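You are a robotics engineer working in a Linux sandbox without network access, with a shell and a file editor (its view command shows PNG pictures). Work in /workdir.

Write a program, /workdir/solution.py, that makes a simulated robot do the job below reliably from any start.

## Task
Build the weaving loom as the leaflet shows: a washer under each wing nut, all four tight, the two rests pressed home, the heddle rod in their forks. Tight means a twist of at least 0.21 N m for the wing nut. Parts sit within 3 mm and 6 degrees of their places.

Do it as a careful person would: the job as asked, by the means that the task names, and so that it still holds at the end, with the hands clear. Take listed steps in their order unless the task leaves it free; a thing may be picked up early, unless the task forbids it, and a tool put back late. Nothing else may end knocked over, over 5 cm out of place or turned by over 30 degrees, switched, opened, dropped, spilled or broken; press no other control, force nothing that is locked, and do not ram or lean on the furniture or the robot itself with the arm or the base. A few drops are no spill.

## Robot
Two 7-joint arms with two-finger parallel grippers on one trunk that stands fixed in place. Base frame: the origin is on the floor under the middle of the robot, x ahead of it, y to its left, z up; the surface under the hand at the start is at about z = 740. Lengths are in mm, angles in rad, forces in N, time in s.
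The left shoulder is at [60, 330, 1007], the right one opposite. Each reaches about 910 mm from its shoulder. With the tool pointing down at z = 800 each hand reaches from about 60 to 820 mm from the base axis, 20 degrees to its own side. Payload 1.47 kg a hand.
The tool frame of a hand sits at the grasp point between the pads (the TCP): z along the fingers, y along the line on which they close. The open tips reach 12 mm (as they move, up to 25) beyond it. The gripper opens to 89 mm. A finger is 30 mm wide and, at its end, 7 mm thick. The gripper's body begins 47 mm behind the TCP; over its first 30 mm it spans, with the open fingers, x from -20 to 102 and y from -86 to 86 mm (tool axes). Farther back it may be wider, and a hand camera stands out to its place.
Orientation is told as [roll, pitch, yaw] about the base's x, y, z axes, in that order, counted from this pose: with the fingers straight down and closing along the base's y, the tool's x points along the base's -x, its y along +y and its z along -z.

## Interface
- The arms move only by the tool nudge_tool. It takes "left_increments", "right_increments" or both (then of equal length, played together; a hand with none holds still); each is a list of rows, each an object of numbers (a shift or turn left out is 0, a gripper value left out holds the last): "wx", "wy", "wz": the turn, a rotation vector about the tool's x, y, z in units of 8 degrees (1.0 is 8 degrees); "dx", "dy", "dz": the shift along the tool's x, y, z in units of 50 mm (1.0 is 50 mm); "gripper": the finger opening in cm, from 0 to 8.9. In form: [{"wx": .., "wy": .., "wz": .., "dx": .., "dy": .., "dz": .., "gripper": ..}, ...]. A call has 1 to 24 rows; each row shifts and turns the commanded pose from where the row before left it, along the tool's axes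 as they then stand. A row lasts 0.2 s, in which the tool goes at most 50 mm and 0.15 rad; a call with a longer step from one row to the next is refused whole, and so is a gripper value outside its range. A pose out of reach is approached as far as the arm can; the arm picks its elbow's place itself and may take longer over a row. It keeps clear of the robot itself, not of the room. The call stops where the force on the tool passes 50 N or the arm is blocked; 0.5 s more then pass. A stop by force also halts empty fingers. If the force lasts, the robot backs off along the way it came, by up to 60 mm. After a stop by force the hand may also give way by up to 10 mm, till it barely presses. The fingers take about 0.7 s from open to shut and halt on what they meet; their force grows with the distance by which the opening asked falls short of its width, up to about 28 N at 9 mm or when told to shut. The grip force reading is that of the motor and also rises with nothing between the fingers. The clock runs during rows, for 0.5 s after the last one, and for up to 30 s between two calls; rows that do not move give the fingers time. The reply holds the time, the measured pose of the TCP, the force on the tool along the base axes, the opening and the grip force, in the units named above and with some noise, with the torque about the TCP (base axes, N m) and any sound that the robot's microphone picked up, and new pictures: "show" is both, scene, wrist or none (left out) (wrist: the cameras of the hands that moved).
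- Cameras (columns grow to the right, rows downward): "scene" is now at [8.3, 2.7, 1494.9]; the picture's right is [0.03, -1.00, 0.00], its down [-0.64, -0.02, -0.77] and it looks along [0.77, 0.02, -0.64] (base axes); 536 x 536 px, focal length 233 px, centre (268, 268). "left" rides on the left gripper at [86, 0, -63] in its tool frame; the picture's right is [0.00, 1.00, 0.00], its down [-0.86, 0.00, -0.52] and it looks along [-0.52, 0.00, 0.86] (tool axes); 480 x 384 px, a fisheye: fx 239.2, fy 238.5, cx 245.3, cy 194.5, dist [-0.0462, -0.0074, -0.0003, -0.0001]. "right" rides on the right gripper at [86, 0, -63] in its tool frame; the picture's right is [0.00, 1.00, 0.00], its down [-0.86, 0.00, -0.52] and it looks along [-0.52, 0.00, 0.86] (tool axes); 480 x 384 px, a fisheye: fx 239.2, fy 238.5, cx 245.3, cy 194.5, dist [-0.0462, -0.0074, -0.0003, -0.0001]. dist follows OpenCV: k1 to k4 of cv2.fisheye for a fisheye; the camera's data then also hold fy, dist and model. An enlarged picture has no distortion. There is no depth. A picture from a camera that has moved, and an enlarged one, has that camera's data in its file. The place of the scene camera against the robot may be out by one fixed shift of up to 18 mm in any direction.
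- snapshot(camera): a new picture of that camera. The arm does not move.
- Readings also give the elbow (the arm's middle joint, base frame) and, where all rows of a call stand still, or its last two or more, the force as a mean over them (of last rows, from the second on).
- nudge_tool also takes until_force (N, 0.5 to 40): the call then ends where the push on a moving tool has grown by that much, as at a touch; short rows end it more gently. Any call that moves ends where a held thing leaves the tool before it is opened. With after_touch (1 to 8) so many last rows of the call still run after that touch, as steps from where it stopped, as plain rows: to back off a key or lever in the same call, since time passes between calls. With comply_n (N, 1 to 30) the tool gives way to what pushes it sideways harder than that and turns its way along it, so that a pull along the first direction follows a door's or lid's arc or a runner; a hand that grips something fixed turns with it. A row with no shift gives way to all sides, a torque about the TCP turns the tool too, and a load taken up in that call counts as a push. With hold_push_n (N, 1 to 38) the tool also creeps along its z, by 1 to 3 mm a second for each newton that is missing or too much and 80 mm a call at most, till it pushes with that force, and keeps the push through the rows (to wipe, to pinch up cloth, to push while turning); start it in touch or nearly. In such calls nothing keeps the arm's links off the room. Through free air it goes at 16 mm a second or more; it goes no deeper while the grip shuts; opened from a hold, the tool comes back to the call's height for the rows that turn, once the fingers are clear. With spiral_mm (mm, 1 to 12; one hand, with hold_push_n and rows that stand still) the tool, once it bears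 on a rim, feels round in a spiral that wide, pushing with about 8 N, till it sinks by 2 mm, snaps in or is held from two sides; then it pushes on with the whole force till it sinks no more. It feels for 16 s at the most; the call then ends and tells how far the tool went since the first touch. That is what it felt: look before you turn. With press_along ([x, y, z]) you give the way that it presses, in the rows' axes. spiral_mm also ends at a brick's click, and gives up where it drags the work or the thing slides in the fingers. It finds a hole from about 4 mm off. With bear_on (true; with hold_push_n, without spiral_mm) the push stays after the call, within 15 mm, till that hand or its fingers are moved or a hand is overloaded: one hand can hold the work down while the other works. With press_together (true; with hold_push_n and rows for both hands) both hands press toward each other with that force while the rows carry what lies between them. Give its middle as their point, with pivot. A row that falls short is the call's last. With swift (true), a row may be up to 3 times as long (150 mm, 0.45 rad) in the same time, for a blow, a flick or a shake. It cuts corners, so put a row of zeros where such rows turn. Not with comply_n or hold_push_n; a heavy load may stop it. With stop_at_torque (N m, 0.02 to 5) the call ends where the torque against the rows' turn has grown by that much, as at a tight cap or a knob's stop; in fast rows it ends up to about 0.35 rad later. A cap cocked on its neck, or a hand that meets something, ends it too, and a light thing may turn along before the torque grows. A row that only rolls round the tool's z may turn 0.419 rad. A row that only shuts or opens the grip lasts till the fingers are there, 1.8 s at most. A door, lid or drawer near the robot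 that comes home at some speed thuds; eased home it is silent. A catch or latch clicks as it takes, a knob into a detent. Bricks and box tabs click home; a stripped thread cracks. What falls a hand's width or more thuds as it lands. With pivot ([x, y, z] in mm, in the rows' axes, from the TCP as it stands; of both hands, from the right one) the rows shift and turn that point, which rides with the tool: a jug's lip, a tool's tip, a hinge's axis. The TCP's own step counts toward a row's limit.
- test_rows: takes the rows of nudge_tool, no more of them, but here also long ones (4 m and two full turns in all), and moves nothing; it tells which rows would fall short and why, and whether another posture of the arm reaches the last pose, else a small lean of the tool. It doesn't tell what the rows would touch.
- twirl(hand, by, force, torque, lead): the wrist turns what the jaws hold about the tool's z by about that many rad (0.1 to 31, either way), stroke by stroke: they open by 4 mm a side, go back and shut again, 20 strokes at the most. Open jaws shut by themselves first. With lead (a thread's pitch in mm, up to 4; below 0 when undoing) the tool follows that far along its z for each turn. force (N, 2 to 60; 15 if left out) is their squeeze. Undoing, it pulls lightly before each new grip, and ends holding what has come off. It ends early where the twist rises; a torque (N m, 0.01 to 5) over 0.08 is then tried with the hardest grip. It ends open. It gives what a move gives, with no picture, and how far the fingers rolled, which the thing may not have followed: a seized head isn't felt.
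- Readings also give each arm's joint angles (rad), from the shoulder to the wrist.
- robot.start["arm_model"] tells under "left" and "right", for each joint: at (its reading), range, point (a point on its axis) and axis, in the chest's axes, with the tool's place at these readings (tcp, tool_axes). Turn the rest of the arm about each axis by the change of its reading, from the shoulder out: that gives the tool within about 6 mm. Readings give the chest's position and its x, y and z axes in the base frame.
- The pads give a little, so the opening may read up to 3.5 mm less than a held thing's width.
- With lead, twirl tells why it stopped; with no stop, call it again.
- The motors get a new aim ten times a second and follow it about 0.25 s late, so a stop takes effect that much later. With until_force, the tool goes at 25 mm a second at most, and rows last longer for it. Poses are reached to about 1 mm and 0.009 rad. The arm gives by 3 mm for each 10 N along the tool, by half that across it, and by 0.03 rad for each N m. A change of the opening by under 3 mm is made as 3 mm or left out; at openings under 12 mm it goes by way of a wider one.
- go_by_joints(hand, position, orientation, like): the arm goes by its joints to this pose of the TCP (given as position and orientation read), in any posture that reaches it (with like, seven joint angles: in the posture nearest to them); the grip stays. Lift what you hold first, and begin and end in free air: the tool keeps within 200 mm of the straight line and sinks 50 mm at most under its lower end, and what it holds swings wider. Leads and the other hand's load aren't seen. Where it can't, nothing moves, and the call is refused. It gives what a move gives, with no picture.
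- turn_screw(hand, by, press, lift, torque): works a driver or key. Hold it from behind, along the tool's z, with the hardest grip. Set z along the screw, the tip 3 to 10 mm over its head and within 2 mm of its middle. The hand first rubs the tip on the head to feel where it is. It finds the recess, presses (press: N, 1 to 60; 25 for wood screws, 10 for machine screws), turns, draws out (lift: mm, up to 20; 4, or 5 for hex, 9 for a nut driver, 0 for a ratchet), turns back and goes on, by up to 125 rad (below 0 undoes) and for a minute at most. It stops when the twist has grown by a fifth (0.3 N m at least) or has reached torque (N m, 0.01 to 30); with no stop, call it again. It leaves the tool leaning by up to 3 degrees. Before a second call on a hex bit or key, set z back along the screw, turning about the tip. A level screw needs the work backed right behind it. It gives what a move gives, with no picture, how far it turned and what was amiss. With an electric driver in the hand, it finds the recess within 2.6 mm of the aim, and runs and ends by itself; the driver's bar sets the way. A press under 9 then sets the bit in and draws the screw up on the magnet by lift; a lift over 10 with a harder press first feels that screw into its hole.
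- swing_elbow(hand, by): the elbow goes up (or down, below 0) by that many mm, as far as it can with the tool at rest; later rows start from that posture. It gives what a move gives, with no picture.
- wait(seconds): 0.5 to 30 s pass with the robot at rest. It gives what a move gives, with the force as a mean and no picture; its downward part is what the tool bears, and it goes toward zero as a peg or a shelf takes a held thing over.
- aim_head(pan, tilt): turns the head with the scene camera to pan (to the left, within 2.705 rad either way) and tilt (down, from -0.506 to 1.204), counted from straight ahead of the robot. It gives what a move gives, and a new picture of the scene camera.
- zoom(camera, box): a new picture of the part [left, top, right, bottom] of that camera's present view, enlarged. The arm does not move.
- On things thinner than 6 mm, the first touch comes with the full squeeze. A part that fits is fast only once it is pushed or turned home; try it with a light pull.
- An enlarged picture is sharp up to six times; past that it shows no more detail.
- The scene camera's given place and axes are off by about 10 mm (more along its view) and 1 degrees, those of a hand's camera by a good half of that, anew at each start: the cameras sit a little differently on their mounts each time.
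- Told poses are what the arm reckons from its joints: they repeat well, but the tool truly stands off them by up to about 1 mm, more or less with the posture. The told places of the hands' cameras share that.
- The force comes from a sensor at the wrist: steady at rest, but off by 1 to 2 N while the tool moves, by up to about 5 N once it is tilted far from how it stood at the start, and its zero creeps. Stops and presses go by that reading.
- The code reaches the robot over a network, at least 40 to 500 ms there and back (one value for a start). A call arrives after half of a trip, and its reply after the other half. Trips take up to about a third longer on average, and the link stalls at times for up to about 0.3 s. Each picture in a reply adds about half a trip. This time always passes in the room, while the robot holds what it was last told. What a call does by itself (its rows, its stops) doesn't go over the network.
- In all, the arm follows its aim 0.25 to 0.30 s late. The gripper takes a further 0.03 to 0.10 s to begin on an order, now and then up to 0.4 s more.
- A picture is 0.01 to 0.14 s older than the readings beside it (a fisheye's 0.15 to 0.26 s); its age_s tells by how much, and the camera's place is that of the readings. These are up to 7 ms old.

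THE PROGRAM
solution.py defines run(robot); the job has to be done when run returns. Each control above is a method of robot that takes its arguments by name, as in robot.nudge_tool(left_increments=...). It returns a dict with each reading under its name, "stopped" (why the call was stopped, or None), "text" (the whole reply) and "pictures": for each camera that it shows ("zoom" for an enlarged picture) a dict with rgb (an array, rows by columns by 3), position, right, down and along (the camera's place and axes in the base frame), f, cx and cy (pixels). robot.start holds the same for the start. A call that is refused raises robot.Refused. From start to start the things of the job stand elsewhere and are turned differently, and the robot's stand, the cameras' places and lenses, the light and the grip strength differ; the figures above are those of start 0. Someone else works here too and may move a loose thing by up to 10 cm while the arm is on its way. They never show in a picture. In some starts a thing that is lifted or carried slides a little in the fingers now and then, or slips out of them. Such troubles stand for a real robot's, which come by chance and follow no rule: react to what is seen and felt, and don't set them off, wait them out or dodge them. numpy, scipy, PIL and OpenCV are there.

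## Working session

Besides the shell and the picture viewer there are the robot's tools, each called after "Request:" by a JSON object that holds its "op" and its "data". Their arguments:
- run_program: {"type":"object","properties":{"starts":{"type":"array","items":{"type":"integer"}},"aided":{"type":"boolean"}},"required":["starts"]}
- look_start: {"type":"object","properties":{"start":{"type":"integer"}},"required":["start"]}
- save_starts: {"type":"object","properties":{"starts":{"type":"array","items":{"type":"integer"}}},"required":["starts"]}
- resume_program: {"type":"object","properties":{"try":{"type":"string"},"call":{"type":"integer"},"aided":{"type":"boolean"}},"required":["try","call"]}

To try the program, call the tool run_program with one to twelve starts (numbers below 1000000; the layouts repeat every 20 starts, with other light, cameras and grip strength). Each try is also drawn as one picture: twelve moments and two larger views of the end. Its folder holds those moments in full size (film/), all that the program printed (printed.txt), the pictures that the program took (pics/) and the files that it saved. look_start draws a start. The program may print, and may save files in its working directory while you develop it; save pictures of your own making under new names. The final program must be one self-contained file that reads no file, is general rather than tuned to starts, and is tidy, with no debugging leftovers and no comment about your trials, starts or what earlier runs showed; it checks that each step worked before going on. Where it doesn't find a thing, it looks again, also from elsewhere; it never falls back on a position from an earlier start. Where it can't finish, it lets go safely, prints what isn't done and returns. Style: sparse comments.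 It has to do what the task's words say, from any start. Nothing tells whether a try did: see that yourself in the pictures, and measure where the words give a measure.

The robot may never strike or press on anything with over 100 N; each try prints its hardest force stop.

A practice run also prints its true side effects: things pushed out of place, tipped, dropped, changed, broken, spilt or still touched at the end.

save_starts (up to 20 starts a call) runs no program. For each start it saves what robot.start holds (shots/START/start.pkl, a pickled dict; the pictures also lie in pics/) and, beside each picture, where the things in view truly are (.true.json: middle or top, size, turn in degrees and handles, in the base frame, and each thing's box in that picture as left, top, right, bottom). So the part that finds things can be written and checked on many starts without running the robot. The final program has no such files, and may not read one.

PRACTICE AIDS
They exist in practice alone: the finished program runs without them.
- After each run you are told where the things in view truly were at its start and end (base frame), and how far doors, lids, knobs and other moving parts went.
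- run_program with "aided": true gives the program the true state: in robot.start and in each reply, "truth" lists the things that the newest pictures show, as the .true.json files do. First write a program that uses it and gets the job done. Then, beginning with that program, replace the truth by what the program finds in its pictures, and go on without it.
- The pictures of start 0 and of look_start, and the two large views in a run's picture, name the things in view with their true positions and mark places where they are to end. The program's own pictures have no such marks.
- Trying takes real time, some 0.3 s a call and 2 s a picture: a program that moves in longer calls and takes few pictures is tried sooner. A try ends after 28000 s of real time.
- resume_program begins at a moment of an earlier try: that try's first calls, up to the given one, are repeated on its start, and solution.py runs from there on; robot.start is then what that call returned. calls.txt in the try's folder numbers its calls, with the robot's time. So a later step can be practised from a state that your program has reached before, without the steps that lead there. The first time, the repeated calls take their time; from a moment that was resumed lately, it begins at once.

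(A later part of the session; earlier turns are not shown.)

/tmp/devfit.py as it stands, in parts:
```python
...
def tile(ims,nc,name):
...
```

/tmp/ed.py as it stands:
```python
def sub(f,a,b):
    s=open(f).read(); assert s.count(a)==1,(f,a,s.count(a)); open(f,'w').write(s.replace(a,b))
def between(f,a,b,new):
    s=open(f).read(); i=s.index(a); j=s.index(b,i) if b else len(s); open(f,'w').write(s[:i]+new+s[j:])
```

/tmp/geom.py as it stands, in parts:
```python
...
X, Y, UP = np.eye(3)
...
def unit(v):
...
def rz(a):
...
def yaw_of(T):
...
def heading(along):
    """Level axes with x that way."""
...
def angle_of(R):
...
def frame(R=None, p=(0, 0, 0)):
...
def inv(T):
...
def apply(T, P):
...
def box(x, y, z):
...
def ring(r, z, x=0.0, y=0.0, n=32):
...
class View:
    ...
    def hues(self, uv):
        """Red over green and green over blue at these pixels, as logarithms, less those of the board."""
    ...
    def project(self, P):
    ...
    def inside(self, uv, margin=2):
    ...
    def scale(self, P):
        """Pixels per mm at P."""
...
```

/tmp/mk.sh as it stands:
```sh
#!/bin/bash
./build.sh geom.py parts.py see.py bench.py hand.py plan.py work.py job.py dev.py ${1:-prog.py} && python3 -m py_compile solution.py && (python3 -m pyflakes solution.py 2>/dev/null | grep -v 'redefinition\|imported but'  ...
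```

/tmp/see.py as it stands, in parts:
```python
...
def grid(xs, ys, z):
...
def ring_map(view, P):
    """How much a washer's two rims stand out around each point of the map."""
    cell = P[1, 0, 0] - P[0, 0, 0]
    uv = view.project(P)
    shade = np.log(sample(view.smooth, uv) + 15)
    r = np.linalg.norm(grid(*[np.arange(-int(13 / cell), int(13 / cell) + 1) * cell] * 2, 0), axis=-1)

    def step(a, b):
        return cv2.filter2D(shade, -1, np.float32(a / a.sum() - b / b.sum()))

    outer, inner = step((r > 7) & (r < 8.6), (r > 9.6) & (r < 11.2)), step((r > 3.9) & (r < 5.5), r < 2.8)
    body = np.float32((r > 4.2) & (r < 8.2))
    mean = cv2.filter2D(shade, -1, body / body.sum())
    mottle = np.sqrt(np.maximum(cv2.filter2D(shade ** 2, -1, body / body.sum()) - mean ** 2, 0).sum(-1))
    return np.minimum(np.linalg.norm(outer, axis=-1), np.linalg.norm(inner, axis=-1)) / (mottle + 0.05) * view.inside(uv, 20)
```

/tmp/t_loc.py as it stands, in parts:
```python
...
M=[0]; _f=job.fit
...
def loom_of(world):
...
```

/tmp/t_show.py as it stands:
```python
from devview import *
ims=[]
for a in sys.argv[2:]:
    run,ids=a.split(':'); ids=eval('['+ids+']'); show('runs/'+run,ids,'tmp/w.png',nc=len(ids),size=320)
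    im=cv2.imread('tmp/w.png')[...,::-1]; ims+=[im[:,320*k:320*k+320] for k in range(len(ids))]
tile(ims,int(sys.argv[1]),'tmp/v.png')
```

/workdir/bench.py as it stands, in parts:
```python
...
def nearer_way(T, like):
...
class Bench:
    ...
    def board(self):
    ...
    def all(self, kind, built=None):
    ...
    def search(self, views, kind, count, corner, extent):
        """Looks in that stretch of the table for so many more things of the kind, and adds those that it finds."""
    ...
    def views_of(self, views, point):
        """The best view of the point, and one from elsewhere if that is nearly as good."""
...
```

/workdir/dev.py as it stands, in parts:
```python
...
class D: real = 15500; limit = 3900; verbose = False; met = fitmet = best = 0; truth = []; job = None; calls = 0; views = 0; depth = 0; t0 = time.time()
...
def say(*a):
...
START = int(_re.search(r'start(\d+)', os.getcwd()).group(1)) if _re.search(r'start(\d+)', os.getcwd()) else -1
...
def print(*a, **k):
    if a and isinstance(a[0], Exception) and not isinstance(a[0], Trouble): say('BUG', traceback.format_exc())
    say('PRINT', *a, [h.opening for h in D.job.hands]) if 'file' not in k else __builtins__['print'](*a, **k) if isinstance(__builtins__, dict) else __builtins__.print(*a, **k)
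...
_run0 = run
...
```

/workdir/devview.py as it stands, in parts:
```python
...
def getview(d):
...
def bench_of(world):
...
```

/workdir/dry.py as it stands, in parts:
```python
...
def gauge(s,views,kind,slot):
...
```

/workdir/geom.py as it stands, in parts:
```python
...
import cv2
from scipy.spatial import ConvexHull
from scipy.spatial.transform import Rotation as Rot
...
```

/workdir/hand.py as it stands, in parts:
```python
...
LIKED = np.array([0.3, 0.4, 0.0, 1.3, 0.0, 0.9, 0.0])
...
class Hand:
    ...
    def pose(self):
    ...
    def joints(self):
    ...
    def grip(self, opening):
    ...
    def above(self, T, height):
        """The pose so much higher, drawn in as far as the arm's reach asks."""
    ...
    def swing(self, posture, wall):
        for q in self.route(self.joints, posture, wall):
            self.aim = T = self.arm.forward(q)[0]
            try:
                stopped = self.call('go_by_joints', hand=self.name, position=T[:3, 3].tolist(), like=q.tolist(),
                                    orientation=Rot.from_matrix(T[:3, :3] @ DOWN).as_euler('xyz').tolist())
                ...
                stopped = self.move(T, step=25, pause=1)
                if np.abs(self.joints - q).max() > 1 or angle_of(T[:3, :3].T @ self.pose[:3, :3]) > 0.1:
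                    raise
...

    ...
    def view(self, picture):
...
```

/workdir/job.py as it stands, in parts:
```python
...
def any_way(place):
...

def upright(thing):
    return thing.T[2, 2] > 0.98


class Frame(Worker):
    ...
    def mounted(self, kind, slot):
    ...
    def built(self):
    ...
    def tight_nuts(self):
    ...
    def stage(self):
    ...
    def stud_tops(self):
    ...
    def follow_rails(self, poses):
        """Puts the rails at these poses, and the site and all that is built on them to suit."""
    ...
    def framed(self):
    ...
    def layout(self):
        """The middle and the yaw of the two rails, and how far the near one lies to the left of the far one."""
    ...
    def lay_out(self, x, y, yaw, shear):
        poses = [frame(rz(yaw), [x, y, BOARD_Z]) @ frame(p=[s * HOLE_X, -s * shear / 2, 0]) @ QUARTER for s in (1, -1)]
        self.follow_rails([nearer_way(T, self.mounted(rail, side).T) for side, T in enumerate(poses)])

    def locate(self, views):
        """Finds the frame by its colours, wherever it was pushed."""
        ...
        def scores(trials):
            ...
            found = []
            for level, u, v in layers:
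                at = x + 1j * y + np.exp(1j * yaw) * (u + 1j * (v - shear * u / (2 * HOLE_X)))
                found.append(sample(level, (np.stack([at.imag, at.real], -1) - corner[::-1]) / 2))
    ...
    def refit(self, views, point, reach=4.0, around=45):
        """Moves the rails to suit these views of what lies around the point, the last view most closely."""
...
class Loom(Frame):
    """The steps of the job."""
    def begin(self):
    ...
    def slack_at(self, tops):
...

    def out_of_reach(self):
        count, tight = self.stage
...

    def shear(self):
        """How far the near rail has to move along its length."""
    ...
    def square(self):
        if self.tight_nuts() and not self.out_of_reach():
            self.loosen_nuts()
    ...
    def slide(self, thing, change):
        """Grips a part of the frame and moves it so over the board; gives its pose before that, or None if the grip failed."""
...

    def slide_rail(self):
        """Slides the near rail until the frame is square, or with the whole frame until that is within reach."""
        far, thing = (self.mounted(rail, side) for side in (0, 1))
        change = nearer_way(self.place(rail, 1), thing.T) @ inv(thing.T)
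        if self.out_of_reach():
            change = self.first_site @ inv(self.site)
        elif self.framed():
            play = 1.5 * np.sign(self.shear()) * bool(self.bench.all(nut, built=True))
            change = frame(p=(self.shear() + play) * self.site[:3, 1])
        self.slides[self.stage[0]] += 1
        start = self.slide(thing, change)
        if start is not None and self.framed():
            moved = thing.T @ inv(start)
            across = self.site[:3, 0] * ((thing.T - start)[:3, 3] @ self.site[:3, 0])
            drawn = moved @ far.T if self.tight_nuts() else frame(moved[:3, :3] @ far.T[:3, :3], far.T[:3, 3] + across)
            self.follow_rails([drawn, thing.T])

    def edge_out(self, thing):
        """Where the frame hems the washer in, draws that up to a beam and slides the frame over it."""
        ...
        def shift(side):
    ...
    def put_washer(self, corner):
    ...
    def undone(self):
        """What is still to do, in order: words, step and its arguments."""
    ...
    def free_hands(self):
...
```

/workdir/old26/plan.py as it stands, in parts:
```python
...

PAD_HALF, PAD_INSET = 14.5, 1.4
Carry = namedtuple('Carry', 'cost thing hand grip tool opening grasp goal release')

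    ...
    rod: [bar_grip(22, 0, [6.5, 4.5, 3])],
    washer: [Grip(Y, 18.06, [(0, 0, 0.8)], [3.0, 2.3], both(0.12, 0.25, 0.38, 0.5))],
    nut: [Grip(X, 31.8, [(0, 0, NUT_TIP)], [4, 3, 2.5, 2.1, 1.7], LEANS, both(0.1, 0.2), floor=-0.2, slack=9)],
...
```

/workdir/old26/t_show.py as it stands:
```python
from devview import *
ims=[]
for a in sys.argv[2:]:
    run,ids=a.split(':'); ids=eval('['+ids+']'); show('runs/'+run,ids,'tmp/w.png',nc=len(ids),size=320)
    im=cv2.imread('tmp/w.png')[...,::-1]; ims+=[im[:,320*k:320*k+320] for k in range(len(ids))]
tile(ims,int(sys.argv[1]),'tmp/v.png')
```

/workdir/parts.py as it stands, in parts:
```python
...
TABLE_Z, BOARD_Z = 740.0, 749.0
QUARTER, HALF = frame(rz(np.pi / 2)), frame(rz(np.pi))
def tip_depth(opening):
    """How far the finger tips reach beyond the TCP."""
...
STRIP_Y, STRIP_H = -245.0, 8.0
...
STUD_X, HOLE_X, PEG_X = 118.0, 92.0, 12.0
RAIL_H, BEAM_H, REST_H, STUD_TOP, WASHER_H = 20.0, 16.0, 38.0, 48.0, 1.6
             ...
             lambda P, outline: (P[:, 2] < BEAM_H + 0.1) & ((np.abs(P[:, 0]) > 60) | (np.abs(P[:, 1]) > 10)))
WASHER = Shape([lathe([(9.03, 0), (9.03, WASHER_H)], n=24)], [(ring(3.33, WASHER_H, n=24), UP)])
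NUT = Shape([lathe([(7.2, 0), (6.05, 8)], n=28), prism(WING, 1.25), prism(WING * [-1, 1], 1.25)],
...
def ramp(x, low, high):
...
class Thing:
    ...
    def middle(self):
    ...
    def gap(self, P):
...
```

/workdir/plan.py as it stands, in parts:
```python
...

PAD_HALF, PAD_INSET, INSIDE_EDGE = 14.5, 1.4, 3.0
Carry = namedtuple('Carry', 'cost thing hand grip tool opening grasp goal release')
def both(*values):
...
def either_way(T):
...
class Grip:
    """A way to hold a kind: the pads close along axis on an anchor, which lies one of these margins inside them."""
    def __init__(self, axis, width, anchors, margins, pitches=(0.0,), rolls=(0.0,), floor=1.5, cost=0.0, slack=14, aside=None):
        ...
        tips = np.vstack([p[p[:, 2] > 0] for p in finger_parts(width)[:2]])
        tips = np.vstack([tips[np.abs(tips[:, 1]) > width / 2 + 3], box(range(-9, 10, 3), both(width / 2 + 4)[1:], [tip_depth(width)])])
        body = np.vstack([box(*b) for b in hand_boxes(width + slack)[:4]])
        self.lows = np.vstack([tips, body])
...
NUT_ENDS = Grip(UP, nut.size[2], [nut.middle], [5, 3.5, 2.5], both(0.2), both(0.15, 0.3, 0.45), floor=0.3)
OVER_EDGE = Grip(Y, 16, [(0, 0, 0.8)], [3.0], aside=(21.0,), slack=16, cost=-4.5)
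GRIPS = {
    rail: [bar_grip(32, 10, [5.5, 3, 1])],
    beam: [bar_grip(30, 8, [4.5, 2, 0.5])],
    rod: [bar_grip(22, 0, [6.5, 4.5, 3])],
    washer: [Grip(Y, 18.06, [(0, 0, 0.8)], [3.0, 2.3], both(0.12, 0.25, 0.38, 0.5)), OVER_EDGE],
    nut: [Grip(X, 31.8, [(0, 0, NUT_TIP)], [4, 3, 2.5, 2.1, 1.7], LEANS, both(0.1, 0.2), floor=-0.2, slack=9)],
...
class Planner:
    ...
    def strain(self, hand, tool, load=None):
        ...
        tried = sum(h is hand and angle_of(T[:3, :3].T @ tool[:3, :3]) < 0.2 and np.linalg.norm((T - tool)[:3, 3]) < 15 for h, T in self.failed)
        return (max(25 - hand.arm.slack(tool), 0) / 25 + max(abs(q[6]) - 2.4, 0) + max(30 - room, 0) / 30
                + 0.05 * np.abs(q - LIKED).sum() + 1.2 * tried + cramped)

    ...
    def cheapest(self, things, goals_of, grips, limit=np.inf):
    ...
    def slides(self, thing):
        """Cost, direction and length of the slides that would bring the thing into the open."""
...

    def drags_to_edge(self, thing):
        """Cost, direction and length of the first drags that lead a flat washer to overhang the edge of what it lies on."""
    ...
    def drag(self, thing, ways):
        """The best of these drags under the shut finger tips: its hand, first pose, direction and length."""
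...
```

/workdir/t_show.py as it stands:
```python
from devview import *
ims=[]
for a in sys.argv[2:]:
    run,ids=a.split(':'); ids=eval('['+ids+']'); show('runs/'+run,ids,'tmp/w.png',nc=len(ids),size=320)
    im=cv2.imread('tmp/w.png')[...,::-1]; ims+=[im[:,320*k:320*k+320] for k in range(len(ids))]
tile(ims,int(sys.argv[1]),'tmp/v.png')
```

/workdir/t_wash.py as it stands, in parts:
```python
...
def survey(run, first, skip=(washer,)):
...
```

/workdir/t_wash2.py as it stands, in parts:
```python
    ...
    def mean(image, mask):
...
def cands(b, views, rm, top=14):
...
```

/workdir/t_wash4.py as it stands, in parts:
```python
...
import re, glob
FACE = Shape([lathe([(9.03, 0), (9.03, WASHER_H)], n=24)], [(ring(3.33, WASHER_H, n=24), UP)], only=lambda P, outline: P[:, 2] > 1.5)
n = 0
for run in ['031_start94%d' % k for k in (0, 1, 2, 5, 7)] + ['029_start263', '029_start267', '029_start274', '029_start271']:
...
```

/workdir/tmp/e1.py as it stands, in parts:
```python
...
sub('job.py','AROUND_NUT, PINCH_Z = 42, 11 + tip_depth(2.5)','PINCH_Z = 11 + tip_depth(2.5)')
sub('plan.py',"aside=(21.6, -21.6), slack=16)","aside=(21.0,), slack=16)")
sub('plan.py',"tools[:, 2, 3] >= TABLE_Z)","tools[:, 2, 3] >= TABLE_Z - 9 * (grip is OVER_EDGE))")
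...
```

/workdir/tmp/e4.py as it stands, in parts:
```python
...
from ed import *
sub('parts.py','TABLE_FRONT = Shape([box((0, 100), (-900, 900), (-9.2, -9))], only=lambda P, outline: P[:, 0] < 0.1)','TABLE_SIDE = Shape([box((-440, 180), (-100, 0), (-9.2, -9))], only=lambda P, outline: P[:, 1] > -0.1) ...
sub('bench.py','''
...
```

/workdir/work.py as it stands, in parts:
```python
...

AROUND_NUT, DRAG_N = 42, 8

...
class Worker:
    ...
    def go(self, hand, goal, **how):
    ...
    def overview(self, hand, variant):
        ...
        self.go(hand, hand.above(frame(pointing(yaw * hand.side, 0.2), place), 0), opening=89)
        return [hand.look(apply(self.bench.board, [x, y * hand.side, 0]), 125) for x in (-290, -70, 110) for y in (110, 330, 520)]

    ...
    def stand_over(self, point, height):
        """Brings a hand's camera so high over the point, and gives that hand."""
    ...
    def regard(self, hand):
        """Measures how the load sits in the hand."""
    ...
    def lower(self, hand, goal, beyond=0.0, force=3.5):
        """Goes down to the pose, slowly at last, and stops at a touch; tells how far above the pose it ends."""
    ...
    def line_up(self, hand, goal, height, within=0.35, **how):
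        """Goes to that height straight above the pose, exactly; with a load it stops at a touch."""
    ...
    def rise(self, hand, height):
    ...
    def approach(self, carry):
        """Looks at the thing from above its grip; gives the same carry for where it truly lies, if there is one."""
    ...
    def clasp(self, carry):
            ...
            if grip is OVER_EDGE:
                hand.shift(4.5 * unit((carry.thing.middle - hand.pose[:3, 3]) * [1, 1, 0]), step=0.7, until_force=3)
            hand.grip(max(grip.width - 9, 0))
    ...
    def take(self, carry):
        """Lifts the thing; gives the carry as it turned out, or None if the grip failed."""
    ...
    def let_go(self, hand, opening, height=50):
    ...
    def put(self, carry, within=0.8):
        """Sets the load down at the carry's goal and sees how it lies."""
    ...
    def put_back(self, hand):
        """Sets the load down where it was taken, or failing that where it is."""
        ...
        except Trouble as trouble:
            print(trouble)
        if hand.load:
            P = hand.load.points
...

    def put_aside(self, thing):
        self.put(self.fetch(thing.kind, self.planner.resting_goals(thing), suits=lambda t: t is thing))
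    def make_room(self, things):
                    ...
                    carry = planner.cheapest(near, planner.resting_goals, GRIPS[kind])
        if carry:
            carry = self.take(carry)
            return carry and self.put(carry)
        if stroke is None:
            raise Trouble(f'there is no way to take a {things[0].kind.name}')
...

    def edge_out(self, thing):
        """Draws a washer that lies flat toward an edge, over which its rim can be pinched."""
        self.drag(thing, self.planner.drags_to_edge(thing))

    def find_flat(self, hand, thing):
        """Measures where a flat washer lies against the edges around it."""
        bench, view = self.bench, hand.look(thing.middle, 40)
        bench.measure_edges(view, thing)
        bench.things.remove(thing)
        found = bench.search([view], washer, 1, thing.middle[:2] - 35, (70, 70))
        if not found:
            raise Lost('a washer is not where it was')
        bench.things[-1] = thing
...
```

```bash
cd /workdir && python3 - <<'EOF'
from ed import *
sub('parts.py', "[(ring(3.33, WASHER_H, n=24), UP)])", "[(ring(3.33, WASHER_H, n=24), UP)],\n               only=lambda P, outline: P[:, 2] > WASHER_H - 0.1)")
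sub('see.py', '''    return np.minimum(np.linalg.norm(outer, axis=-1), np.linalg.norm(inner, axis=-1)) / (mottle + 0.05) * view.inside(uv, 20)''',
'''    grey = 1 - ramp(mean[..., 0] - mean[..., 2] - np.sum(view.cast), 0.42, 0.6)
    return np.minimum(np.linalg.norm(outer, axis=-1), np.linalg.norm(inner, axis=-1)) / (mottle + 0.05) * grey * view.inside(uv, 20)''')
sub('see.py', '"""How much a washer\'s two rims stand out around each point of the map."""', '"""How much the two rims of a grey washer stand out around each point of the map."""')
EOF
python3 t_wash3.py; cat > t_wash5.py <<'EOF'
from t_wash2 import *
import glob, re
for run in sorted(glob.glob('runs/031_start94*')) + sorted(glob.glob('runs/029_start2*')):
    V, W = views_of(run); out = []
    for w in [w for w in W if w['why'] == 'stock'][:(4 if '031' in run else 1)]:
        ids = list(range(w['id'] - 18, w['id'])) if w['id'] > 28 else list(range(8, 17)) + list(range(19, 28))
        vs = [getview(V[i]) for i in ids]
        if w['id'] <= 28:
            for i, v in zip(ids, vs): f, c, _ = w['fix'][V[i]['hand']]; v.T, v.cast = v.told @ f, c
        b = bench_of(w['world']); old = b.all(washer); b.things = [t for t in b.things if t.kind is not washer]
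        found = b.search(vs, washer, 6, b.board[:2, 3] - [420, 560], (600, 1170))
        odd = [t.middle.round().tolist() for t in found if abs(t.T[2, 3] - 757) > 2]
        hue = [round(float(np.median(v.hues(v.project(apply(t.T, ring(6, 1.6)))).sum(1))), 2) for t in found for v in b.views_of(vs, t.middle)[:1]]
        out.append(f'{len(found)} {odd} h{max(hue)}')
    print(run[5:], out, flush=True)
EOF
python3 t_wash5.py
```

```text
[513.2 368.  749.1] 0.7560522056595292 [513.2 368.  749.1] 0.7612760526438554 [513.4 368.  749.3] 0.7529160255860341 5.597143991015742
[462.8 270.  748.9] 0.7795625634212545 [462.7 270.  748.8] 0.7788481214834798 [462.5 270.  748.4] 0.7768056987298896 5.613452652827876
[513.6 171.6 748.9] 0.8109173625906839 [513.6 171.6 748.8] 0.8184065211123677 [513.4 171.6 748.5] 0.8118344391746226 5.618130748917041
031_start940 ['4 [] h0.3', '4 [[419.0, 272.0, 741.0]] h0.31']
031_start941 ['4 [] h0.32', '5 [[475.0, 93.0, 769.0], [459.0, 25.0, 763.0]] h0.42', '4 [[475.0, 94.0, 769.0]] h0.32', '4 [[475.0, 94.0, 770.0], [462.0, 271.0, 750.0]] h0.32']
031_start942 ['4 [] h0.29', '4 [[483.0, 73.0, 750.0]] h0.33']
031_start943 ['4 [] h0.32', '4 [[419.0, 321.0, 741.0]] h0.33', '5 [[419.0, 320.0, 741.0], [705.0, -192.0, 760.0]] h0.32', '4 [[513.0, 368.0, 750.0], [420.0, 321.0, 741.0]] h0.32']
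031_start944 ['5 [[577.0, -160.0, 768.0]] h0.32', '4 [[546.0, 108.0, 770.0]] h0.32', '4 [[464.0, 369.0, 750.0]] h0.32']
031_start945 ['4 [] h0.33', '3 [] h0.35', '5 [[570.0, 227.0, 750.0], [513.0, 172.0, 750.0], [733.0, -205.0, 760.0]] h0.32']
031_start946 ['5 [[574.0, -100.0, 763.0]] h0.29', '4 [[369.0, 222.0, 741.0]] h0.33', '4 [[376.0, 383.0, 741.0]] h0.27', '5 [[468.0, 3.0, 750.0], [377.0, 383.0, 741.0], [582.0, -99.0, 765.0]] h0.26']
031_start947 ['5 [[573.0, 0.0, 763.0]] h0.33', '3 [] h0.33', '4 [[482.0, 27.0, 750.0], [465.0, 122.0, 750.0]] h0.33']
031_start948 ['4 [] h0.32', '4 [[510.0, -81.0, 750.0]] h0.34', '4 [[511.0, -81.0, 750.0], [468.0, 108.0, 750.0]] h0.33']
029_start261 ['4 [] h0.32']
029_start263 ['4 [] h0.32']
029_start264 ['4 [] h0.25']
029_start266 ['4 [] h0.32']
029_start267 ['4 [] h0.32']
029_start268 ['4 [] h0.33']
029_start269 ['4 [] h0.28']
029_start271 ['6 [[646.0, -245.0, 765.0], [633.0, -100.0, 763.0]] h0.32']
029_start274 ['4 [] h0.34']
029_start277 ['5 [[572.0, -348.0, 765.0]] h0.46']
029_start278 ['6 [[638.0, -216.0, 765.0], [617.0, -206.0, 765.0]] h0.32']
```

```bash
cd /workdir && cat > t_wash6.py <<'EOF'
from t_wash2 import *
ims = []
for run, first, p in (('031_start945', 33, (513.5, 171.6, 750)), ('031_start947', 30, (465, 122, 750)), ('031_start941', 30, (459, 25, 763)), ('031_start944', None, (577, -160, 768))):
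    if first is None: continue
    vs, b = survey(run, first); p = np.array(p, float)
    for k, v in enumerate(vs):
        uv = v.project(p)
        if v.inside(uv, 2) and apply(inv(v.T), p)[2] > 0:
            Q = grid(np.arange(p[0] - 20, p[0] + 20, 0.8), np.arange(p[1] - 20, p[1] + 20, 0.8), 756.)
            s = ring_map(v, Q); print(run, k, uv.round(), v.size, 'scale', round(v.scale(p), 2), 'ring', s.max().round(2), Q[np.unravel_index(s.argmax(), s.shape)].round(), cands(b, [v], ring_map)[1][:2])
            r = int(40 * v.scale(p)); im = cv2.getRectSubPix(v.rgb, (2 * r, 2 * r), tuple(map(float, uv))); ims.append(cv2.resize(im, (240, 240)))
tile(ims, 5, 'tmp/v.png')
EOF
python3 t_wash6.py
```

```text
031_start945 0 [466. 153.] [480 480] scale 1.79 ring 0.45 [514. 191. 756.] []
031_start945 3 [146. 468.] [480 480] scale 1.31 ring 0.39 [514. 191. 756.] []
031_start947 9 [ 15. 149.] [480 480] scale 1.81 ring 0.41 [455. 119. 756.] []
031_start947 12 [336. 464.] [480 480] scale 1.34 ring 0.41 [484. 116. 756.] ['  #0 s 9.14 met 1.00 hue [0.16 0.17] [639. -74. 757.]', '  #1 s 7.09 met 1.00 hue [0.16 0.17] [579. -74. 757.]']
031_start941 9 [157.  53.] [480 480] scale 1.95 ring 0.62 [459.  27. 756.] ['  #0 s 10.48 met 1.00 hue [0.14 0.14] [475.  93. 769.]']
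031_start941 12 [439. 397.] [480 480] scale 1.41 ring 0.6 [459.  27. 756.] ['  #0 s 10.30 met 1.00 hue [0.16 0.17] [640. -73. 757.]', '  #1 s 8.20 met 1.00 hue [0.14 0.14] [475.  93. 769.]']
```

View /workdir/tmp/v.png

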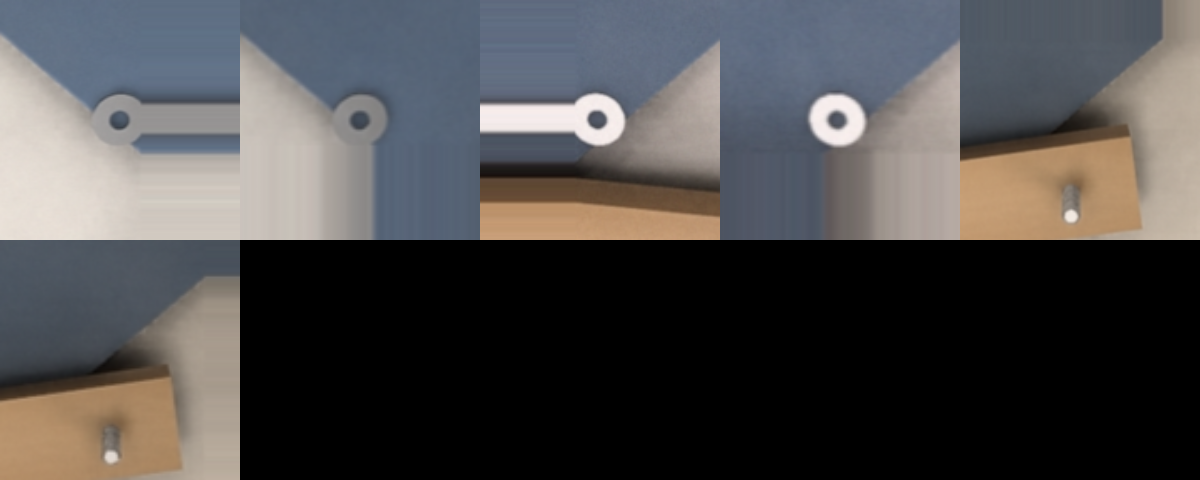

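```bash
cd /workdir && python3 - <<'EOF'
from ed import *
sub('geom.py', "from scipy.spatial import ConvexHull", "from scipy.spatial import ConvexHull, cKDTree")
sub('work.py', "[x, y * hand.side, 0]), 125) for x", "[x, y * hand.side, 0]), 125 + 35 * abs(yaw))\n                for x")
sub('work.py', "AROUND_NUT, DRAG_N = 42, 8", "AROUND_NUT, DRAG_N = 42, 12")
sub('hand.py', "if np.abs(self.joints - q).max() > 1 or angle_of(T[:3, :3].T @ self.pose[:3, :3]) > 0.1:",
    "if np.linalg.norm((self.pose - T)[:3, 3]) > 15 or angle_of(T[:3, :3].T @ self.pose[:3, :3]) > 0.1:")
sub('plan.py', "+ max(abs(q[6]) - 2.4, 0) + max(30 - room, 0) / 30\n                + 0.05 * np.abs(q - LIKED).sum() + 1.2 * tried + cramped)",
    "+ max(abs(q[6]) - 2.4, 0) + max(30 - room, 0) / 30\n                + 1.5 * ramp(-q[5], 0.4, 0.8) + 0.05 * np.abs(q - LIKED).sum() + 1.2 * tried + cramped)")
sub('plan.py', "PAD_HALF, PAD_INSET, INSIDE_EDGE = 14.5, 1.4, 3.0", "PAD_HALF, PAD_INSET = 14.5, 1.4\nINSIDE_EDGE, INSIDE_CORNER = 1.3, 3.2")
sub('plan.py', '''        tips = np.vstack([tips[np.abs(tips[:, 1]) > width / 2 + 3], box(range(-9, 10, 3), both(width / 2 + 4)[1:], [tip_depth(width)])])
''', '''        tips = np.vstack([tips[np.abs(tips[:, 1]) > width / 2 + 3], box(range(-9, 10, 3), both(width / 2 + 4)[1:], [tip_depth(width)]),
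                          box((-PAD_HALF, PAD_HALF), both(width / 2 + 1.7)[1:], [tip_depth(width) - 2.5])])
''')
sub('plan.py', "both(0.12, 0.25, 0.38, 0.5)), OVER_EDGE],", "both(0.12, 0.25, 0.38, 0.5))],")
sub('plan.py', "aside=(21.0,), slack=16, cost=-4.5)", "aside=(21.0,), slack=16)")
sub('plan.py', "    def drags_to_edge(self, thing):", '''    def drags_to_corner(self, thing):
        """Cost, direction and length of the first drags that lead a flat washer to a near corner of the board."""
        board, here = self.bench.board, thing.middle
        for side in (1, -1):
            way = apply(board, [INSIDE_CORNER - 180, side * (440 - INSIDE_CORNER), 0])[:2] - here[:2]
            if np.linalg.norm(way) < 22:
                return [(0, unit([*way, 0]), np.linalg.norm(way))]
        others = cKDTree(np.vstack([t.points for t in self.bench.things if t is not thing])[:, :2])
        P = apply(board, grid(np.arange(-170, 171, 5.0), np.arange(-430, 431, 5.0), 0))[..., :2]
        toll, far = 5 + 10 * (24 - others.query(P)[0]).clip(0), np.full(P.shape[:2], 1e5)
        far[0, [0, -1]] = 0
        for _ in range(300):
            far = np.minimum(far, cv2.erode(far, np.ones((3, 3), np.uint8)) + toll)
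        now = far.flat[np.linalg.norm(P - here[:2], axis=-1).argmin()]
        room, ways = min(others.query(here[:2])[0] - 1, 19), []
        for end, left in zip(P[::4, ::4].reshape(-1, 2), far[::4, ::4].ravel()):
            length = np.linalg.norm(end - here[:2])
            if 8 < length < 220 and left < now - 8 and others.query(np.linspace(here[:2], end, 60))[0].min() > room:
                ways.append(((left + length / 4) / 60, unit([*(end - here[:2]), 0]), length))
        return ways

    def drags_to_edge(self, thing):''')
between('work.py', "    def edge_out(self, thing):", "    def find_flat(", '''    def edge_out(self, thing):
        """Draws a washer that lies flat toward a corner of the board, or else an edge, over which its rim can be pinched."""
        planner, board = self.planner, self.bench.board
        if abs(thing.T[2, 3] - BOARD_Z) < 3:
            self.drag(thing, planner.drags_to_corner(thing))
            thing.T = frame(board[:3, :3] @ heading(np.sign(apply(inv(board), thing.middle))), thing.T[:3, 3])
        elif carry := planner.cheapest([thing], planner.resting_goals, [OVER_EDGE]):
            self.lay_over(carry)
        else:
            self.drag(thing, planner.drags_to_edge(thing))

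''')
sub('work.py', '''        if carry:
            carry = self.take(carry)
            return carry and self.put(carry)
        if stroke''', '''        if carry:
            return self.lay_over(carry)
        if stroke''')
sub('work.py', "    def put_aside(self, thing):", '''    def lay_over(self, carry):
        if carry := self.take(carry):
            self.put(carry)

    def put_aside(self, thing):''')
sub('work.py', "hand.shift(4.5 * unit(", "hand.shift(6 * unit(")
sub('job.py', "poses = [frame(rz(yaw), [x, y, BOARD_Z]) @ frame(p=[s * HOLE_X, -s * shear / 2, 0]) @ QUARTER for s in (1, -1)]",
    "poses = [frame(rz(yaw), [x, y, BOARD_Z]) @ frame(p=[s * HOLE_X * narrowing(shear), -s * shear / 2, 0]) @ QUARTER for s in (1, -1)]")
sub('job.py', "(u + 1j * (v - shear * u / (2 * HOLE_X)))", "(u * narrowing(shear) + 1j * (v - shear * u / (2 * HOLE_X)))")
sub('job.py', "def upright(thing):", '''def narrowing(shear):
    """The share of their distance that the rails keep when the frame is sheared by so much."""
    return np.sqrt(np.maximum(1 - (shear / (2 * HOLE_X)) ** 2, 0.1))


def upright(thing):''')
sub('job.py', "                print(trouble)\n                mishaps", "                print(f'{words}: {trouble}')\n                mishaps")
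sub('dev.py', "    if a and isinstance(a[0], Exception) and not isinstance(a[0], Trouble): say('BUG', traceback.format_exc())", "    if sys.exc_info()[1] is not None and not isinstance(sys.exc_info()[1], Trouble): say('BUG', traceback.format_exc())")
EOF
python3 --version; cat t_loc.py | head -50; sed -n 150,184p runs/029_start278/dev.log | cut -c1-200
```

```text
Python 3.13.15
from devview import *
import job,glob,time,re
from job import *
np.set_printoptions(precision=1,suppress=True,linewidth=200)
M=[0]; _f=job.fit
def f(*a,**k):
    r=_f(*a,**k); M.append(round(r[1],2)); return r
job.fit=f
def loom_of(world):
    j=Loom.__new__(Loom); j.bench=b=bench_of([(k,T.copy(),bu) for k,T,bu in world]); j.site=np.eye(4)
    for t in b.things[1:]:
        if t.built: t.slot,t.offset,t.fast=t.built; t.built=True
    b.things=[t for t in b.things if t.built]
    if len(b.all(rail))==2: j.follow_rails([j.mounted(rail,s).T for s in (0,1)])
    return j
if __name__=='__main__':
  rng=np.random.default_rng(1)
  for run in sorted(glob.glob('runs/'+sys.argv[1]+'*')):
    L=open(run+'/dev.log').read().split('\n'); ids=[int(re.search(r'refit v(\d+)',L[i+1])[1]) for i,l in enumerate(L[:-1]) if l.endswith('survey') and 'refit v' in L[i+1]]
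    if not ids: continue
    V,W=views_of(run); out=[]
    for i in ids[:3]+ids[3:][-2:]:
        views=[getview(V[k]) for k in range(i,i+18)]; j=loom_of(V[i]['world']); old=j.layout()
        after=[w for w in W if w['id']>=i+18 and w['why']=='refit' and w['id']<=i+24]; ref=loom_of(after[-1]['world']).layout()
        j.lay_out(*(old+rng.normal(size=4)*[40,40,0.12,3])); t=time.process_time(); M[:]=[]
        try:
            j.locate(views); a=j.layout(); t=time.process_time()-t; j.refit(views,j.site[:3,3],4,200); k=[1,1,57.3,1]
            out.append(f'v{i} moved {((ref-old)*k).round()} loc {(a-ref)*k} fit {(j.layout()-ref)*k} {M} {t:.1f}s')
        except Lost as e: out.append(f'v{i} {e} {M}')
    print(run[-3:],*out,sep='\n   ')
 569.4 #394   ! nudge_tool None | heard: thud q 
 650.0 #418   ! nudge_tool stopped in row 3 (left hand): the torque grew by the amount asked; the commanded pose is now the measured one |  q 
 650.0 #418    hold_push_n=4 stop_at_torque=0.11 [729.8 355.7 823.1] aim [0. 0. 0.] w 2.9 F [-0.4  0.   0.6] M -0.11 J7 1.478
 654.6 #421 STEP check r3268
 669.1 #432 refit v113 [-0. -0.  0.] 0.0 met 0.32
 669.1 #432 PRINT the frame is not where it was [88.7, 40.3]
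 671.9 #433 survey
 686.1 #457  locate v117 [-37.9   1.2 -15.  -54. ]
 686.1 #457  refit v117 [-0.1  8.9  0. ] -4.3 met 0.64
 711.5 #469  refit v135 [-0.8 -0.4  0. ] 0.0 met 0.51
 711.5 #469  gauge v135 washer 3 met 0.15 None
 711.5 #469  gauge v135 washer 2 met 0.02 None
 711.5 #469  gauge v135 washer 1 met 0.00 None
 711.5 #469  gauge v135 wing nut 0 met 0.75 [-0.  -0.  -0.4]
 711.5 #469  audit ['<washer [456.  129.1 785.8] yaw 0.0 tilt 0.0>', '<washer [533.3 352.1 785.8] yaw 0.0 tilt 0.0>', '<washer [650.7 131.7 785.8] yaw 0.0 tilt 0.0>'] built 6 [[-1.3, -68.7], [1.9, -68
 711.5 #469  stock board [690.21 118.77 749.    -0.     0.    -0.32] [ 0.36 -4.74  0.08  0.84 -0.87  0.05] [-4.53  0.02  8.18  0.72  0.25  1.38]
 711.5 #469      <rail [690.8 242.7 749.8] yaw -109.9 tilt 0.0> True
 711.5 #469      <rail [494.7 240.6 749.8] yaw 70.9 tilt 0.0> True
 711.5 #469      <beam [632.1 352.9 769.8] yaw -179.6 tilt 0.0> True
 711.5 #469      <beam [553.3 130.4 769.8] yaw -179.2 tilt 0.0> True
 711.5 #469      <washer [730.9 353.7 785.8] yaw 0.0 tilt 0.0> True
 711.5 #469      <wing nut [730.9 353.7 787.4] yaw 116.7 tilt 0.0> True
 711.5 #469      <heddle rod [678.8 -68.3 761.6] yaw -0.2 tilt 1.1> False
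 711.5 #469      <wing nut [ 540.2 -220.5  756.1] yaw 156.6 tilt 97.8> False
 711.5 #469      <wing nut [ 741.4 -178.8  758. ] yaw -29.0 tilt 116.1> False
 711.5 #469      <wing nut [ 583.5 -187.6  756.1] yaw 2.6 tilt 98.0> False
 711.5 #469      <rest [ 625.  -218.5  757. ] yaw 155.6 tilt 89.4> False
 711.5 #469      <rest [ 768.  -211.4  771.7] yaw -16.7 tilt 92.1> False
 711.5 #469      <washer [607.7 230.2 749. ] yaw -0.2 tilt 0.0> False
 711.5 #469 STEP square r3421
 711.5 #469 slide_rail
 728.7 #473  inspect v139 l <rail [494.7 240.6 749.8] yaw 70.9 tilt 0.0> d [0. 0. 0. 0. 0. 0.] met 0.05
 728.7 #473 PRINT a rail is not where it was [46.4, 88.7]
 730.5 #474 survey
 747.4 #499  locate v141 [ 5.4 -2.   3.5 12.9]
```

```bash
cd /workdir && sed -n 132,151p runs/029_start278/dev.log | cut -c1-220; cat > t_278.py <<'EOF'
from t_loc import *
V,W=views_of('runs/029_start278')
for i in (117,141,165):
    views=[getview(V[k]) for k in range(i,i+18)]; j=loom_of(V[117]['world']); j.strictness=1; M[:]=[]
    j.locate(views); print('loc', j.layout()*[1,1,57.3,1]); j.refit(views,j.site[:3,3],4,200); print('fit', j.layout()*[1,1,57.3,1], [t.T[:2,3] for t in j.built()[:4]], M)
    vs=[getview(V[k]) for k in range(i+18,i+22)]; j.refit(vs,j.site[:3,3],4,200); print('audit', j.layout()*[1,1,57.3,1], M, [j.gauge(vs,washer,k) is not None for k in range(4)])
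EOF
python3 t_278.py; python3 t_show.py 4 029_start278:109,110,111,112,135,136,137,138
```

```text
 468.5 #339    ! nudge_tool stopped in row 1 (right hand): the force on the tool passed its limit at 50 N (the readings are from after the stop); the commanded pose is now the measured one |  q 
 468.5 #339  grip 22.8 31.9
 470.6 #341 regard v105 r w 31.9 [-13.7  -0.2  25.4] yaw 91.7 tilt 98.5 d [-0.2 -0.1 -1.3 -0.5  2.5  0.2] met 0.78
 470.6 #341 put <[ 632. -309.  799.] right c1.4 w32+9 p-17/r-11->p56 [453. 116. 743.]>
 480.2 #347  regard v106 r w 31.9 [-13.7  -0.2  25.4] yaw 91.2 tilt 98.7 d [-0.  -0.   0.   0.4 -1.  -0.7] met 0.82
 485.1 #349  lower -0.39 miss [-0.27 -0.88] F [-0.4  0.5  0. ] w 31.9
 488.4 #352  inspect v107 r <wing nut [451.9 115.3 740. ] yaw -28.7 tilt 0.0> d [-0.7  0.   0.4 -0.  -0.   2.9] met 0.36
 488.4 #352 STEP start_nut 0 r2225
 488.4 #352 first_carry .. .. .. -> (<[452. 115. 749.] left c0.7 w2+14 p0/r0->p-0 [729. 355. 798.]> True) 0.0s
 501.6 #359 inspect v108 l <wing nut [452.3 115.4 740. ] yaw -28.3 tilt 0.0> d [ 0.3  0.3  0.   0.  -0.   0.8] met 0.75
 501.6 #359 clasp <[452. 115. 749.] left c0.2 w2+14 p0/r0->p-0 [729. 355. 798.]>
 510.6 #365  lower -0.16 miss [0.3  0.58] F [-0.4 -0.3  0.2] w 16.5
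 511.9 #366  grip 0 2.9
 514.0 #368 regard v109 l w 2.9 [-0.9 -0.1 34.3] yaw 0.1 tilt 179.2 d [-0.1  0.1 -0.1  0.   1.  -0.1] met 0.74
 523.3 #375 refit v110 [0.7 0.3 0. ] -0.0 met 0.84
 523.3 #376 regard v112 l w 2.9 [-1.4  0.  34.9] yaw 0.3 tilt 178.8 d [-0.5 -0.1 -0.6 -1.2 -0.3 -0.4] met 0.77
 523.3 #376 gauge v111 washer 0 met 0.93 [-0.3 -0.4  0.3]
 532.0 #381 lower -0.61 miss [-0.68  0.07] F [-0.3 -0.1 -0.5] w 2.9
 569.4 #394   ! nudge_tool None | heard: thud q 
 650.0 #418   ! nudge_tool stopped in row 3 (left hand): the torque grew by the amount asked; the commanded pose is now the measured one |  q 
loc [599.2 241.8 -18.6 -61.1]
fit [599.6 242.  -19.8 -63.5] [array([691.4, 242.7]), array([507.8, 241.4]), array([639.5, 353.1]), array([559.6, 131. ])] [np.float64(0.87)]
audit [599.2 241.5 -19.8 -64.3] [np.float64(0.87), np.float64(0.74)] [True, False, True, True]
loc [598.8 242.  -19.5 -62.8]
fit [600.  241.9 -19.8 -64.4] [array([692.1, 242.9]), array([507.9, 240.9]), array([640. , 352.9]), array([559.9, 130.9])] [np.float64(0.91)]
audit [598.6 241.7 -19.9 -63.9] [np.float64(0.91), np.float64(0.73)] [True, False, True, True]
loc [599.1 242.4 -19.8 -63.4]
fit [599.1 241.8 -19.7 -63.3] [array([691. , 242.6]), array([507.3, 241. ]), array([638.8, 352.9]), array([559.4, 130.7])] [np.float64(0.92)]
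audit [598.8 241.6 -19.9 -63.7] [np.float64(0.92), np.float64(0.69), np.float64(0.68), np.float64(0.68)] [True, False, True, True]
```

View /workdir/tmp/v.png

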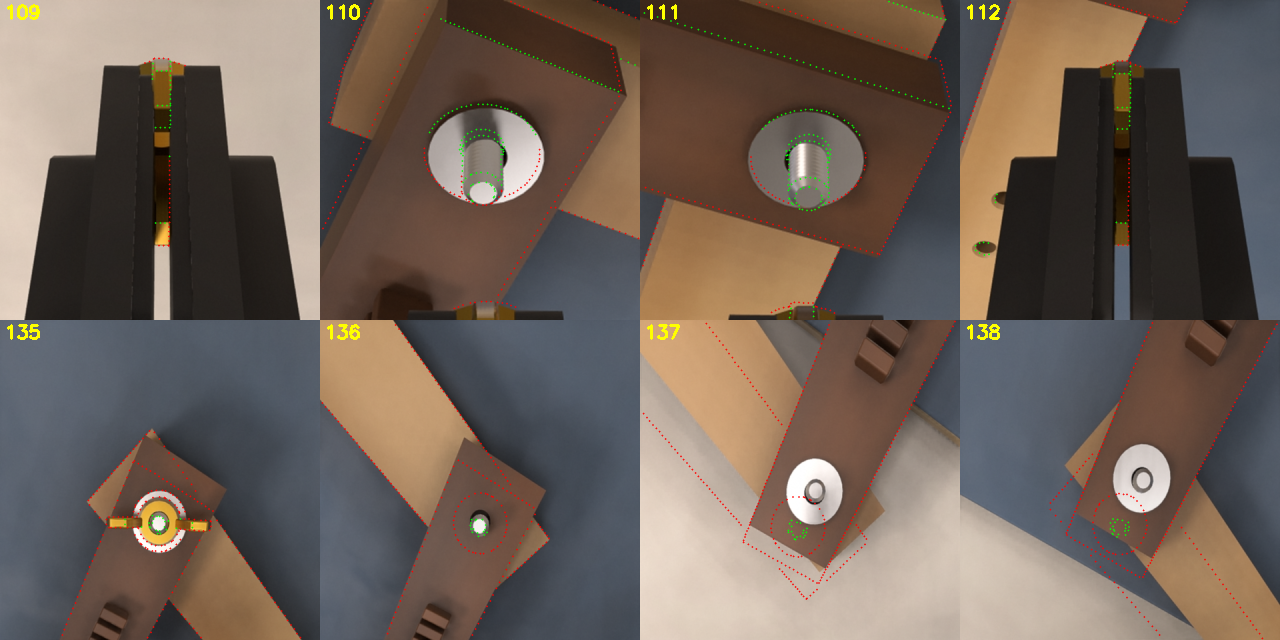

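```bash
cd /workdir && python3 - <<'EOF'
from ed import *
between('job.py', "    def out_of_reach(self):", "    def shear(self):", '''    def astray(self):
        """Whether the frame has been turned, or pushed out of reach."""
        count, tight = self.stage
        turned = abs(yaw_of(inv(self.first_site) @ self.site)) > 0.2 + self.slides[count] / 30
        return self.framed() and tight < 4 and (turned or self.slack_at(self.stud_tops()) < 3 - self.slides[count])

''')
between('job.py', "    def slide_rail(self):", "    def edge_out(self, thing):", '''    def slide_rail(self):
        """Slides the near rail until the frame is square, or with the whole frame back to where that was begun."""
        far, thing = (self.mounted(rail, side) for side in (0, 1))
        change = nearer_way(self.place(rail, 1), thing.T) @ inv(thing.T)
        if self.astray():
            change = self.first_site @ inv(self.site) @ (np.eye(4) if self.tight_nuts() else change)
        elif self.framed():
            play = 1.5 * np.sign(self.shear()) * bool(self.bench.all(nut, built=True))
            change = frame(p=(self.place(rail, 1) - thing.T)[:3, 3] + play * self.site[:3, 1])
        self.slides[self.stage[0]] += 1
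        start = self.slide(thing, change)
        if start is not None and self.framed():
            drawn = thing.T @ inv(start) @ far.T
            if not self.tight_nuts():
                drawn[:3, 3] = thing.T[:3, 3] + 2 * HOLE_X * unit((far.T - thing.T)[:3, 3])
            self.follow_rails([drawn, thing.T])

''')
s = open('job.py').read().replace('self.out_of_reach()', 'self.astray()'); open('job.py', 'w').write(s)
EOF
cat > prog.py <<'EOF'

def on_strip(j, t): return abs(t.T[2, 3] - BOARD_Z - 8) < 3 and abs(apply(inv(j.bench.board), t.middle)[1] - STRIP_Y) < 8
def flats(j): return [t for t in j.bench.all(washer, built=False) if not on_strip(j, t) and t.middle[2] < 900]

def drop(j, p):
    carry = j.fetch(washer, any_way(p + 8 * UP), suits=lambda t: on_strip(j, t)); hand, thing = carry.hand, carry.thing
    tool = carry.goal @ inv(hand.grasp)
    j.go(hand, hand.above(tool, 35)); j.lower(hand, tool, 3.0); j.let_go(hand, 26, 42)
    thing.T, thing.studied = frame(p=p), False; say('FLAT', p.round())
    return thing

def recover(j, step):
    for _ in range(4):
        try: return step() or 'ok'
        except Trouble as e: print(e); j.free_hands(); j.survey()
    return 'failed'

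ROLLED = Grip(X, 18.06, [(0, 0, 0.8)], [2.25], rolls=(0.25, -0.25), floor=-0.7, slack=6, cost=-2, aside=(0.0,))
def rolled_out(j, t):
    global INSIDE_EDGE
    INSIDE_EDGE = 3.5
    carry = j.planner.cheapest([t], j.planner.resting_goals, [ROLLED])
    if not carry: return j.drag(t, j.planner.drags_to_edge(t))
    carry = j.approach(carry)
    if not carry: return
    hand = carry.hand; j.line_up(hand, carry.tool, 35, openings={0: carry.opening}); j.lower(hand, carry.tool, 3.0, 2.5); hand.grip(9)
    say('ROLLED', hand.opening)
    if hand.opening > 14:
        j.carry = carry; hand.load, hand.grasp = t, inv(hand.pose) @ t.T; j.rise(hand, 45); j.regard(hand); j.put(carry)
    else:
        hand.grip(40); j.rise(hand, 45); t.studied = False

def to_strip(j, rolled=False):
    for _ in range(12):
        if not flats(j): return
        t = flats(j)[0]
        if not t.studied: j.find_flat(j.stand_over(t.middle, 140), t)
        if rolled: rolled_out(j, t); continue
        carry = j.planner.cheapest([t], j.planner.resting_goals, GRIPS[washer])
        j.lay_over(carry) if carry else j.edge_out(t)
    return 'ran out'

def spot(j, where, rng):
    b = j.bench
    if where == 'rail': return min((apply(t.T, [s * 60, 0, RAIL_H]) for t in b.all(rail) for s in (1, -1)), key=lambda p: p[0])
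    if where == 'beam': return apply(j.mounted(beam, 1).T, [72 * np.sign(-j.mounted(beam, 1).T[0, 0]), 0, BEAM_H])
    if where == 'inside': return apply(j.site, [rng.uniform(-55, 55), rng.uniform(-70, 70), 0])
    xs, ys, z = dict(edge=((-160,), range(-200, 301, 50), 0), board=((-120, -60, 0, 60), range(-140, 301, 40), 0), corner=((-150, -130), (400, 380, 350), 0),
                     right=((-100, -60, 0, 60), (-140, -290, -320), 0), table=((-230, -270), (420, 480, 520), -9))[where]
    spots = [p for x in xs for y in ys for p in [apply(b.board, [x, y, z])] if min(t.gap(p)[0] for t in b.things) > 26]
    return spots[rng.integers(len(spots))]

def build_until(j, n):
    def step():
        while j.site is None or len(j.built()) < n or next(j.undone())[0] in ('check the frame', 'square the frame'):
            words, f, *a = next(j.undone()); f(*a)
    recover(j, step)

def to_stud(j):
    def step():
        build_until(j, 4)
        fetch = j.fetch
        j.fetch = lambda kind, goals, **k: fetch(kind, goals, suits=lambda t: not flats(j) or t in flats(j))
        try: j.put_washer(next(c for c in range(4) if not j.mounted(washer, c)))
        finally: del j.fetch
    return recover(j, step)

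PLANS = [['board', 'corner', 'corner'], ['right', 'corner', 'corner'], ['corner', 'board', 'corner'], ['right', 'board'], ['rail', 'table', 'rail'], ['table', 'rail', 'rail'],
         ['R', 'R', 'R', 'R'], ['R', 'R', 'R', 'R'], ['frame', 'inside'], ['frame', 'beam', 'inside'], ['frame', 'shear', 'inside'], ['way', 'corner']]

def main(robot):
    if not (START >= 940 or START == 266 or os.environ.get('W')):
        _run0(robot); return sys.stdout.write('left: ' + ', '.join(w for w, *_ in D.job.undone())[:200])
    k = 11 if START == 266 else (START - 950) % 12 if START > 0 else int(os.environ['W'])
    D.limit = 640 if START > 0 else 2000; real = 'Fake' not in str(getattr(robot, 'robot', robot))
    j = Loom(robot); j.begin(); rng = np.random.default_rng(max(START, 0) + getattr(D, 'n', 0))
    for where in PLANS[k]:
        if real and now() > 430: break
        if where == 'frame': build_until(j, 4); out = 'ok'
        elif where == 'way':
            place = j.site @ frame(p=[HOLE_X, 0, RAIL_H + 3]) @ QUARTER
            carry = j.fetch(rest, either_way(place)); hand = carry.hand; tool = nearer_way(place, carry.goal) @ inv(hand.grasp)
            j.go(hand, hand.above(tool, 55)); say('THERE', hand.joints.round(2)); j.put_back(hand); out = 'ok'
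        elif where == 'shear':
            near = j.mounted(rail, 1); T = near.T
            j.slide(near, frame(p=T[:3, 3] + [-38, 2, 0]) @ frame(rz(-0.33)) @ frame(p=-T[:3, 3]))
            if real: near.T = T; j.survey()
            else: j.lay_out(*(j.layout()[:2] - [19, 0]), -0.33, -62)
            build_until(j, 4); out = str((j.layout() * [1, 1, 57.3, 1]).round(1))
        else:
            recover(j, lambda: drop(j, spot(j, 'edge' if where == 'R' else where, rng)))
            if where in ('inside', 'beam', 'rail') and real: j.survey()
            out = to_stud(j) if j.built() else recover(j, lambda: to_strip(j, where == 'R'))
        say('RESULT', where, out); sys.stdout.write(f'{where} {out} at {now():.0f}; ')

_call1 = Hand.call
def _call(h, control, **k):
    try: return _call1(h, control, **k)
    except Refusal as e: say('REFUSAL', control, str(e)[:200], h.joints.round(2), np.round(k.get('like', 0), 2)); raise
Hand.call = _call
EOF
./mk.sh; (for w in 0 1 4 6; do W=$w python3 dry.py "[$((10+w))]"; echo; done) & (for w in 8 9 10 3; do W=$w python3 dry.py "[$((w-3))]"; echo; done); wait
```

```text
frame ok at 132; inside ok at 352; 
5: t 352 cpu 12 jumps 20 clasp:7
frame ok at 134; beam ok at 249; inside failed at 404; 
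6: t 404 cpu 268 jumps 27 clasp:9 PRINT:4
frame ok at 142; shear [584.  201.9  -0.   -3.8] at 230; inside ok at 448; 
7: t 448 cpu 11 jumps 34 clasp:9
right ok at 154; board ok at 323; 
0: t 323 cpu 2 jumps 17 clasp:4
Still running in the background as job /tmp/bash_jobs.1000/67533441e351 (pid 16865).
```

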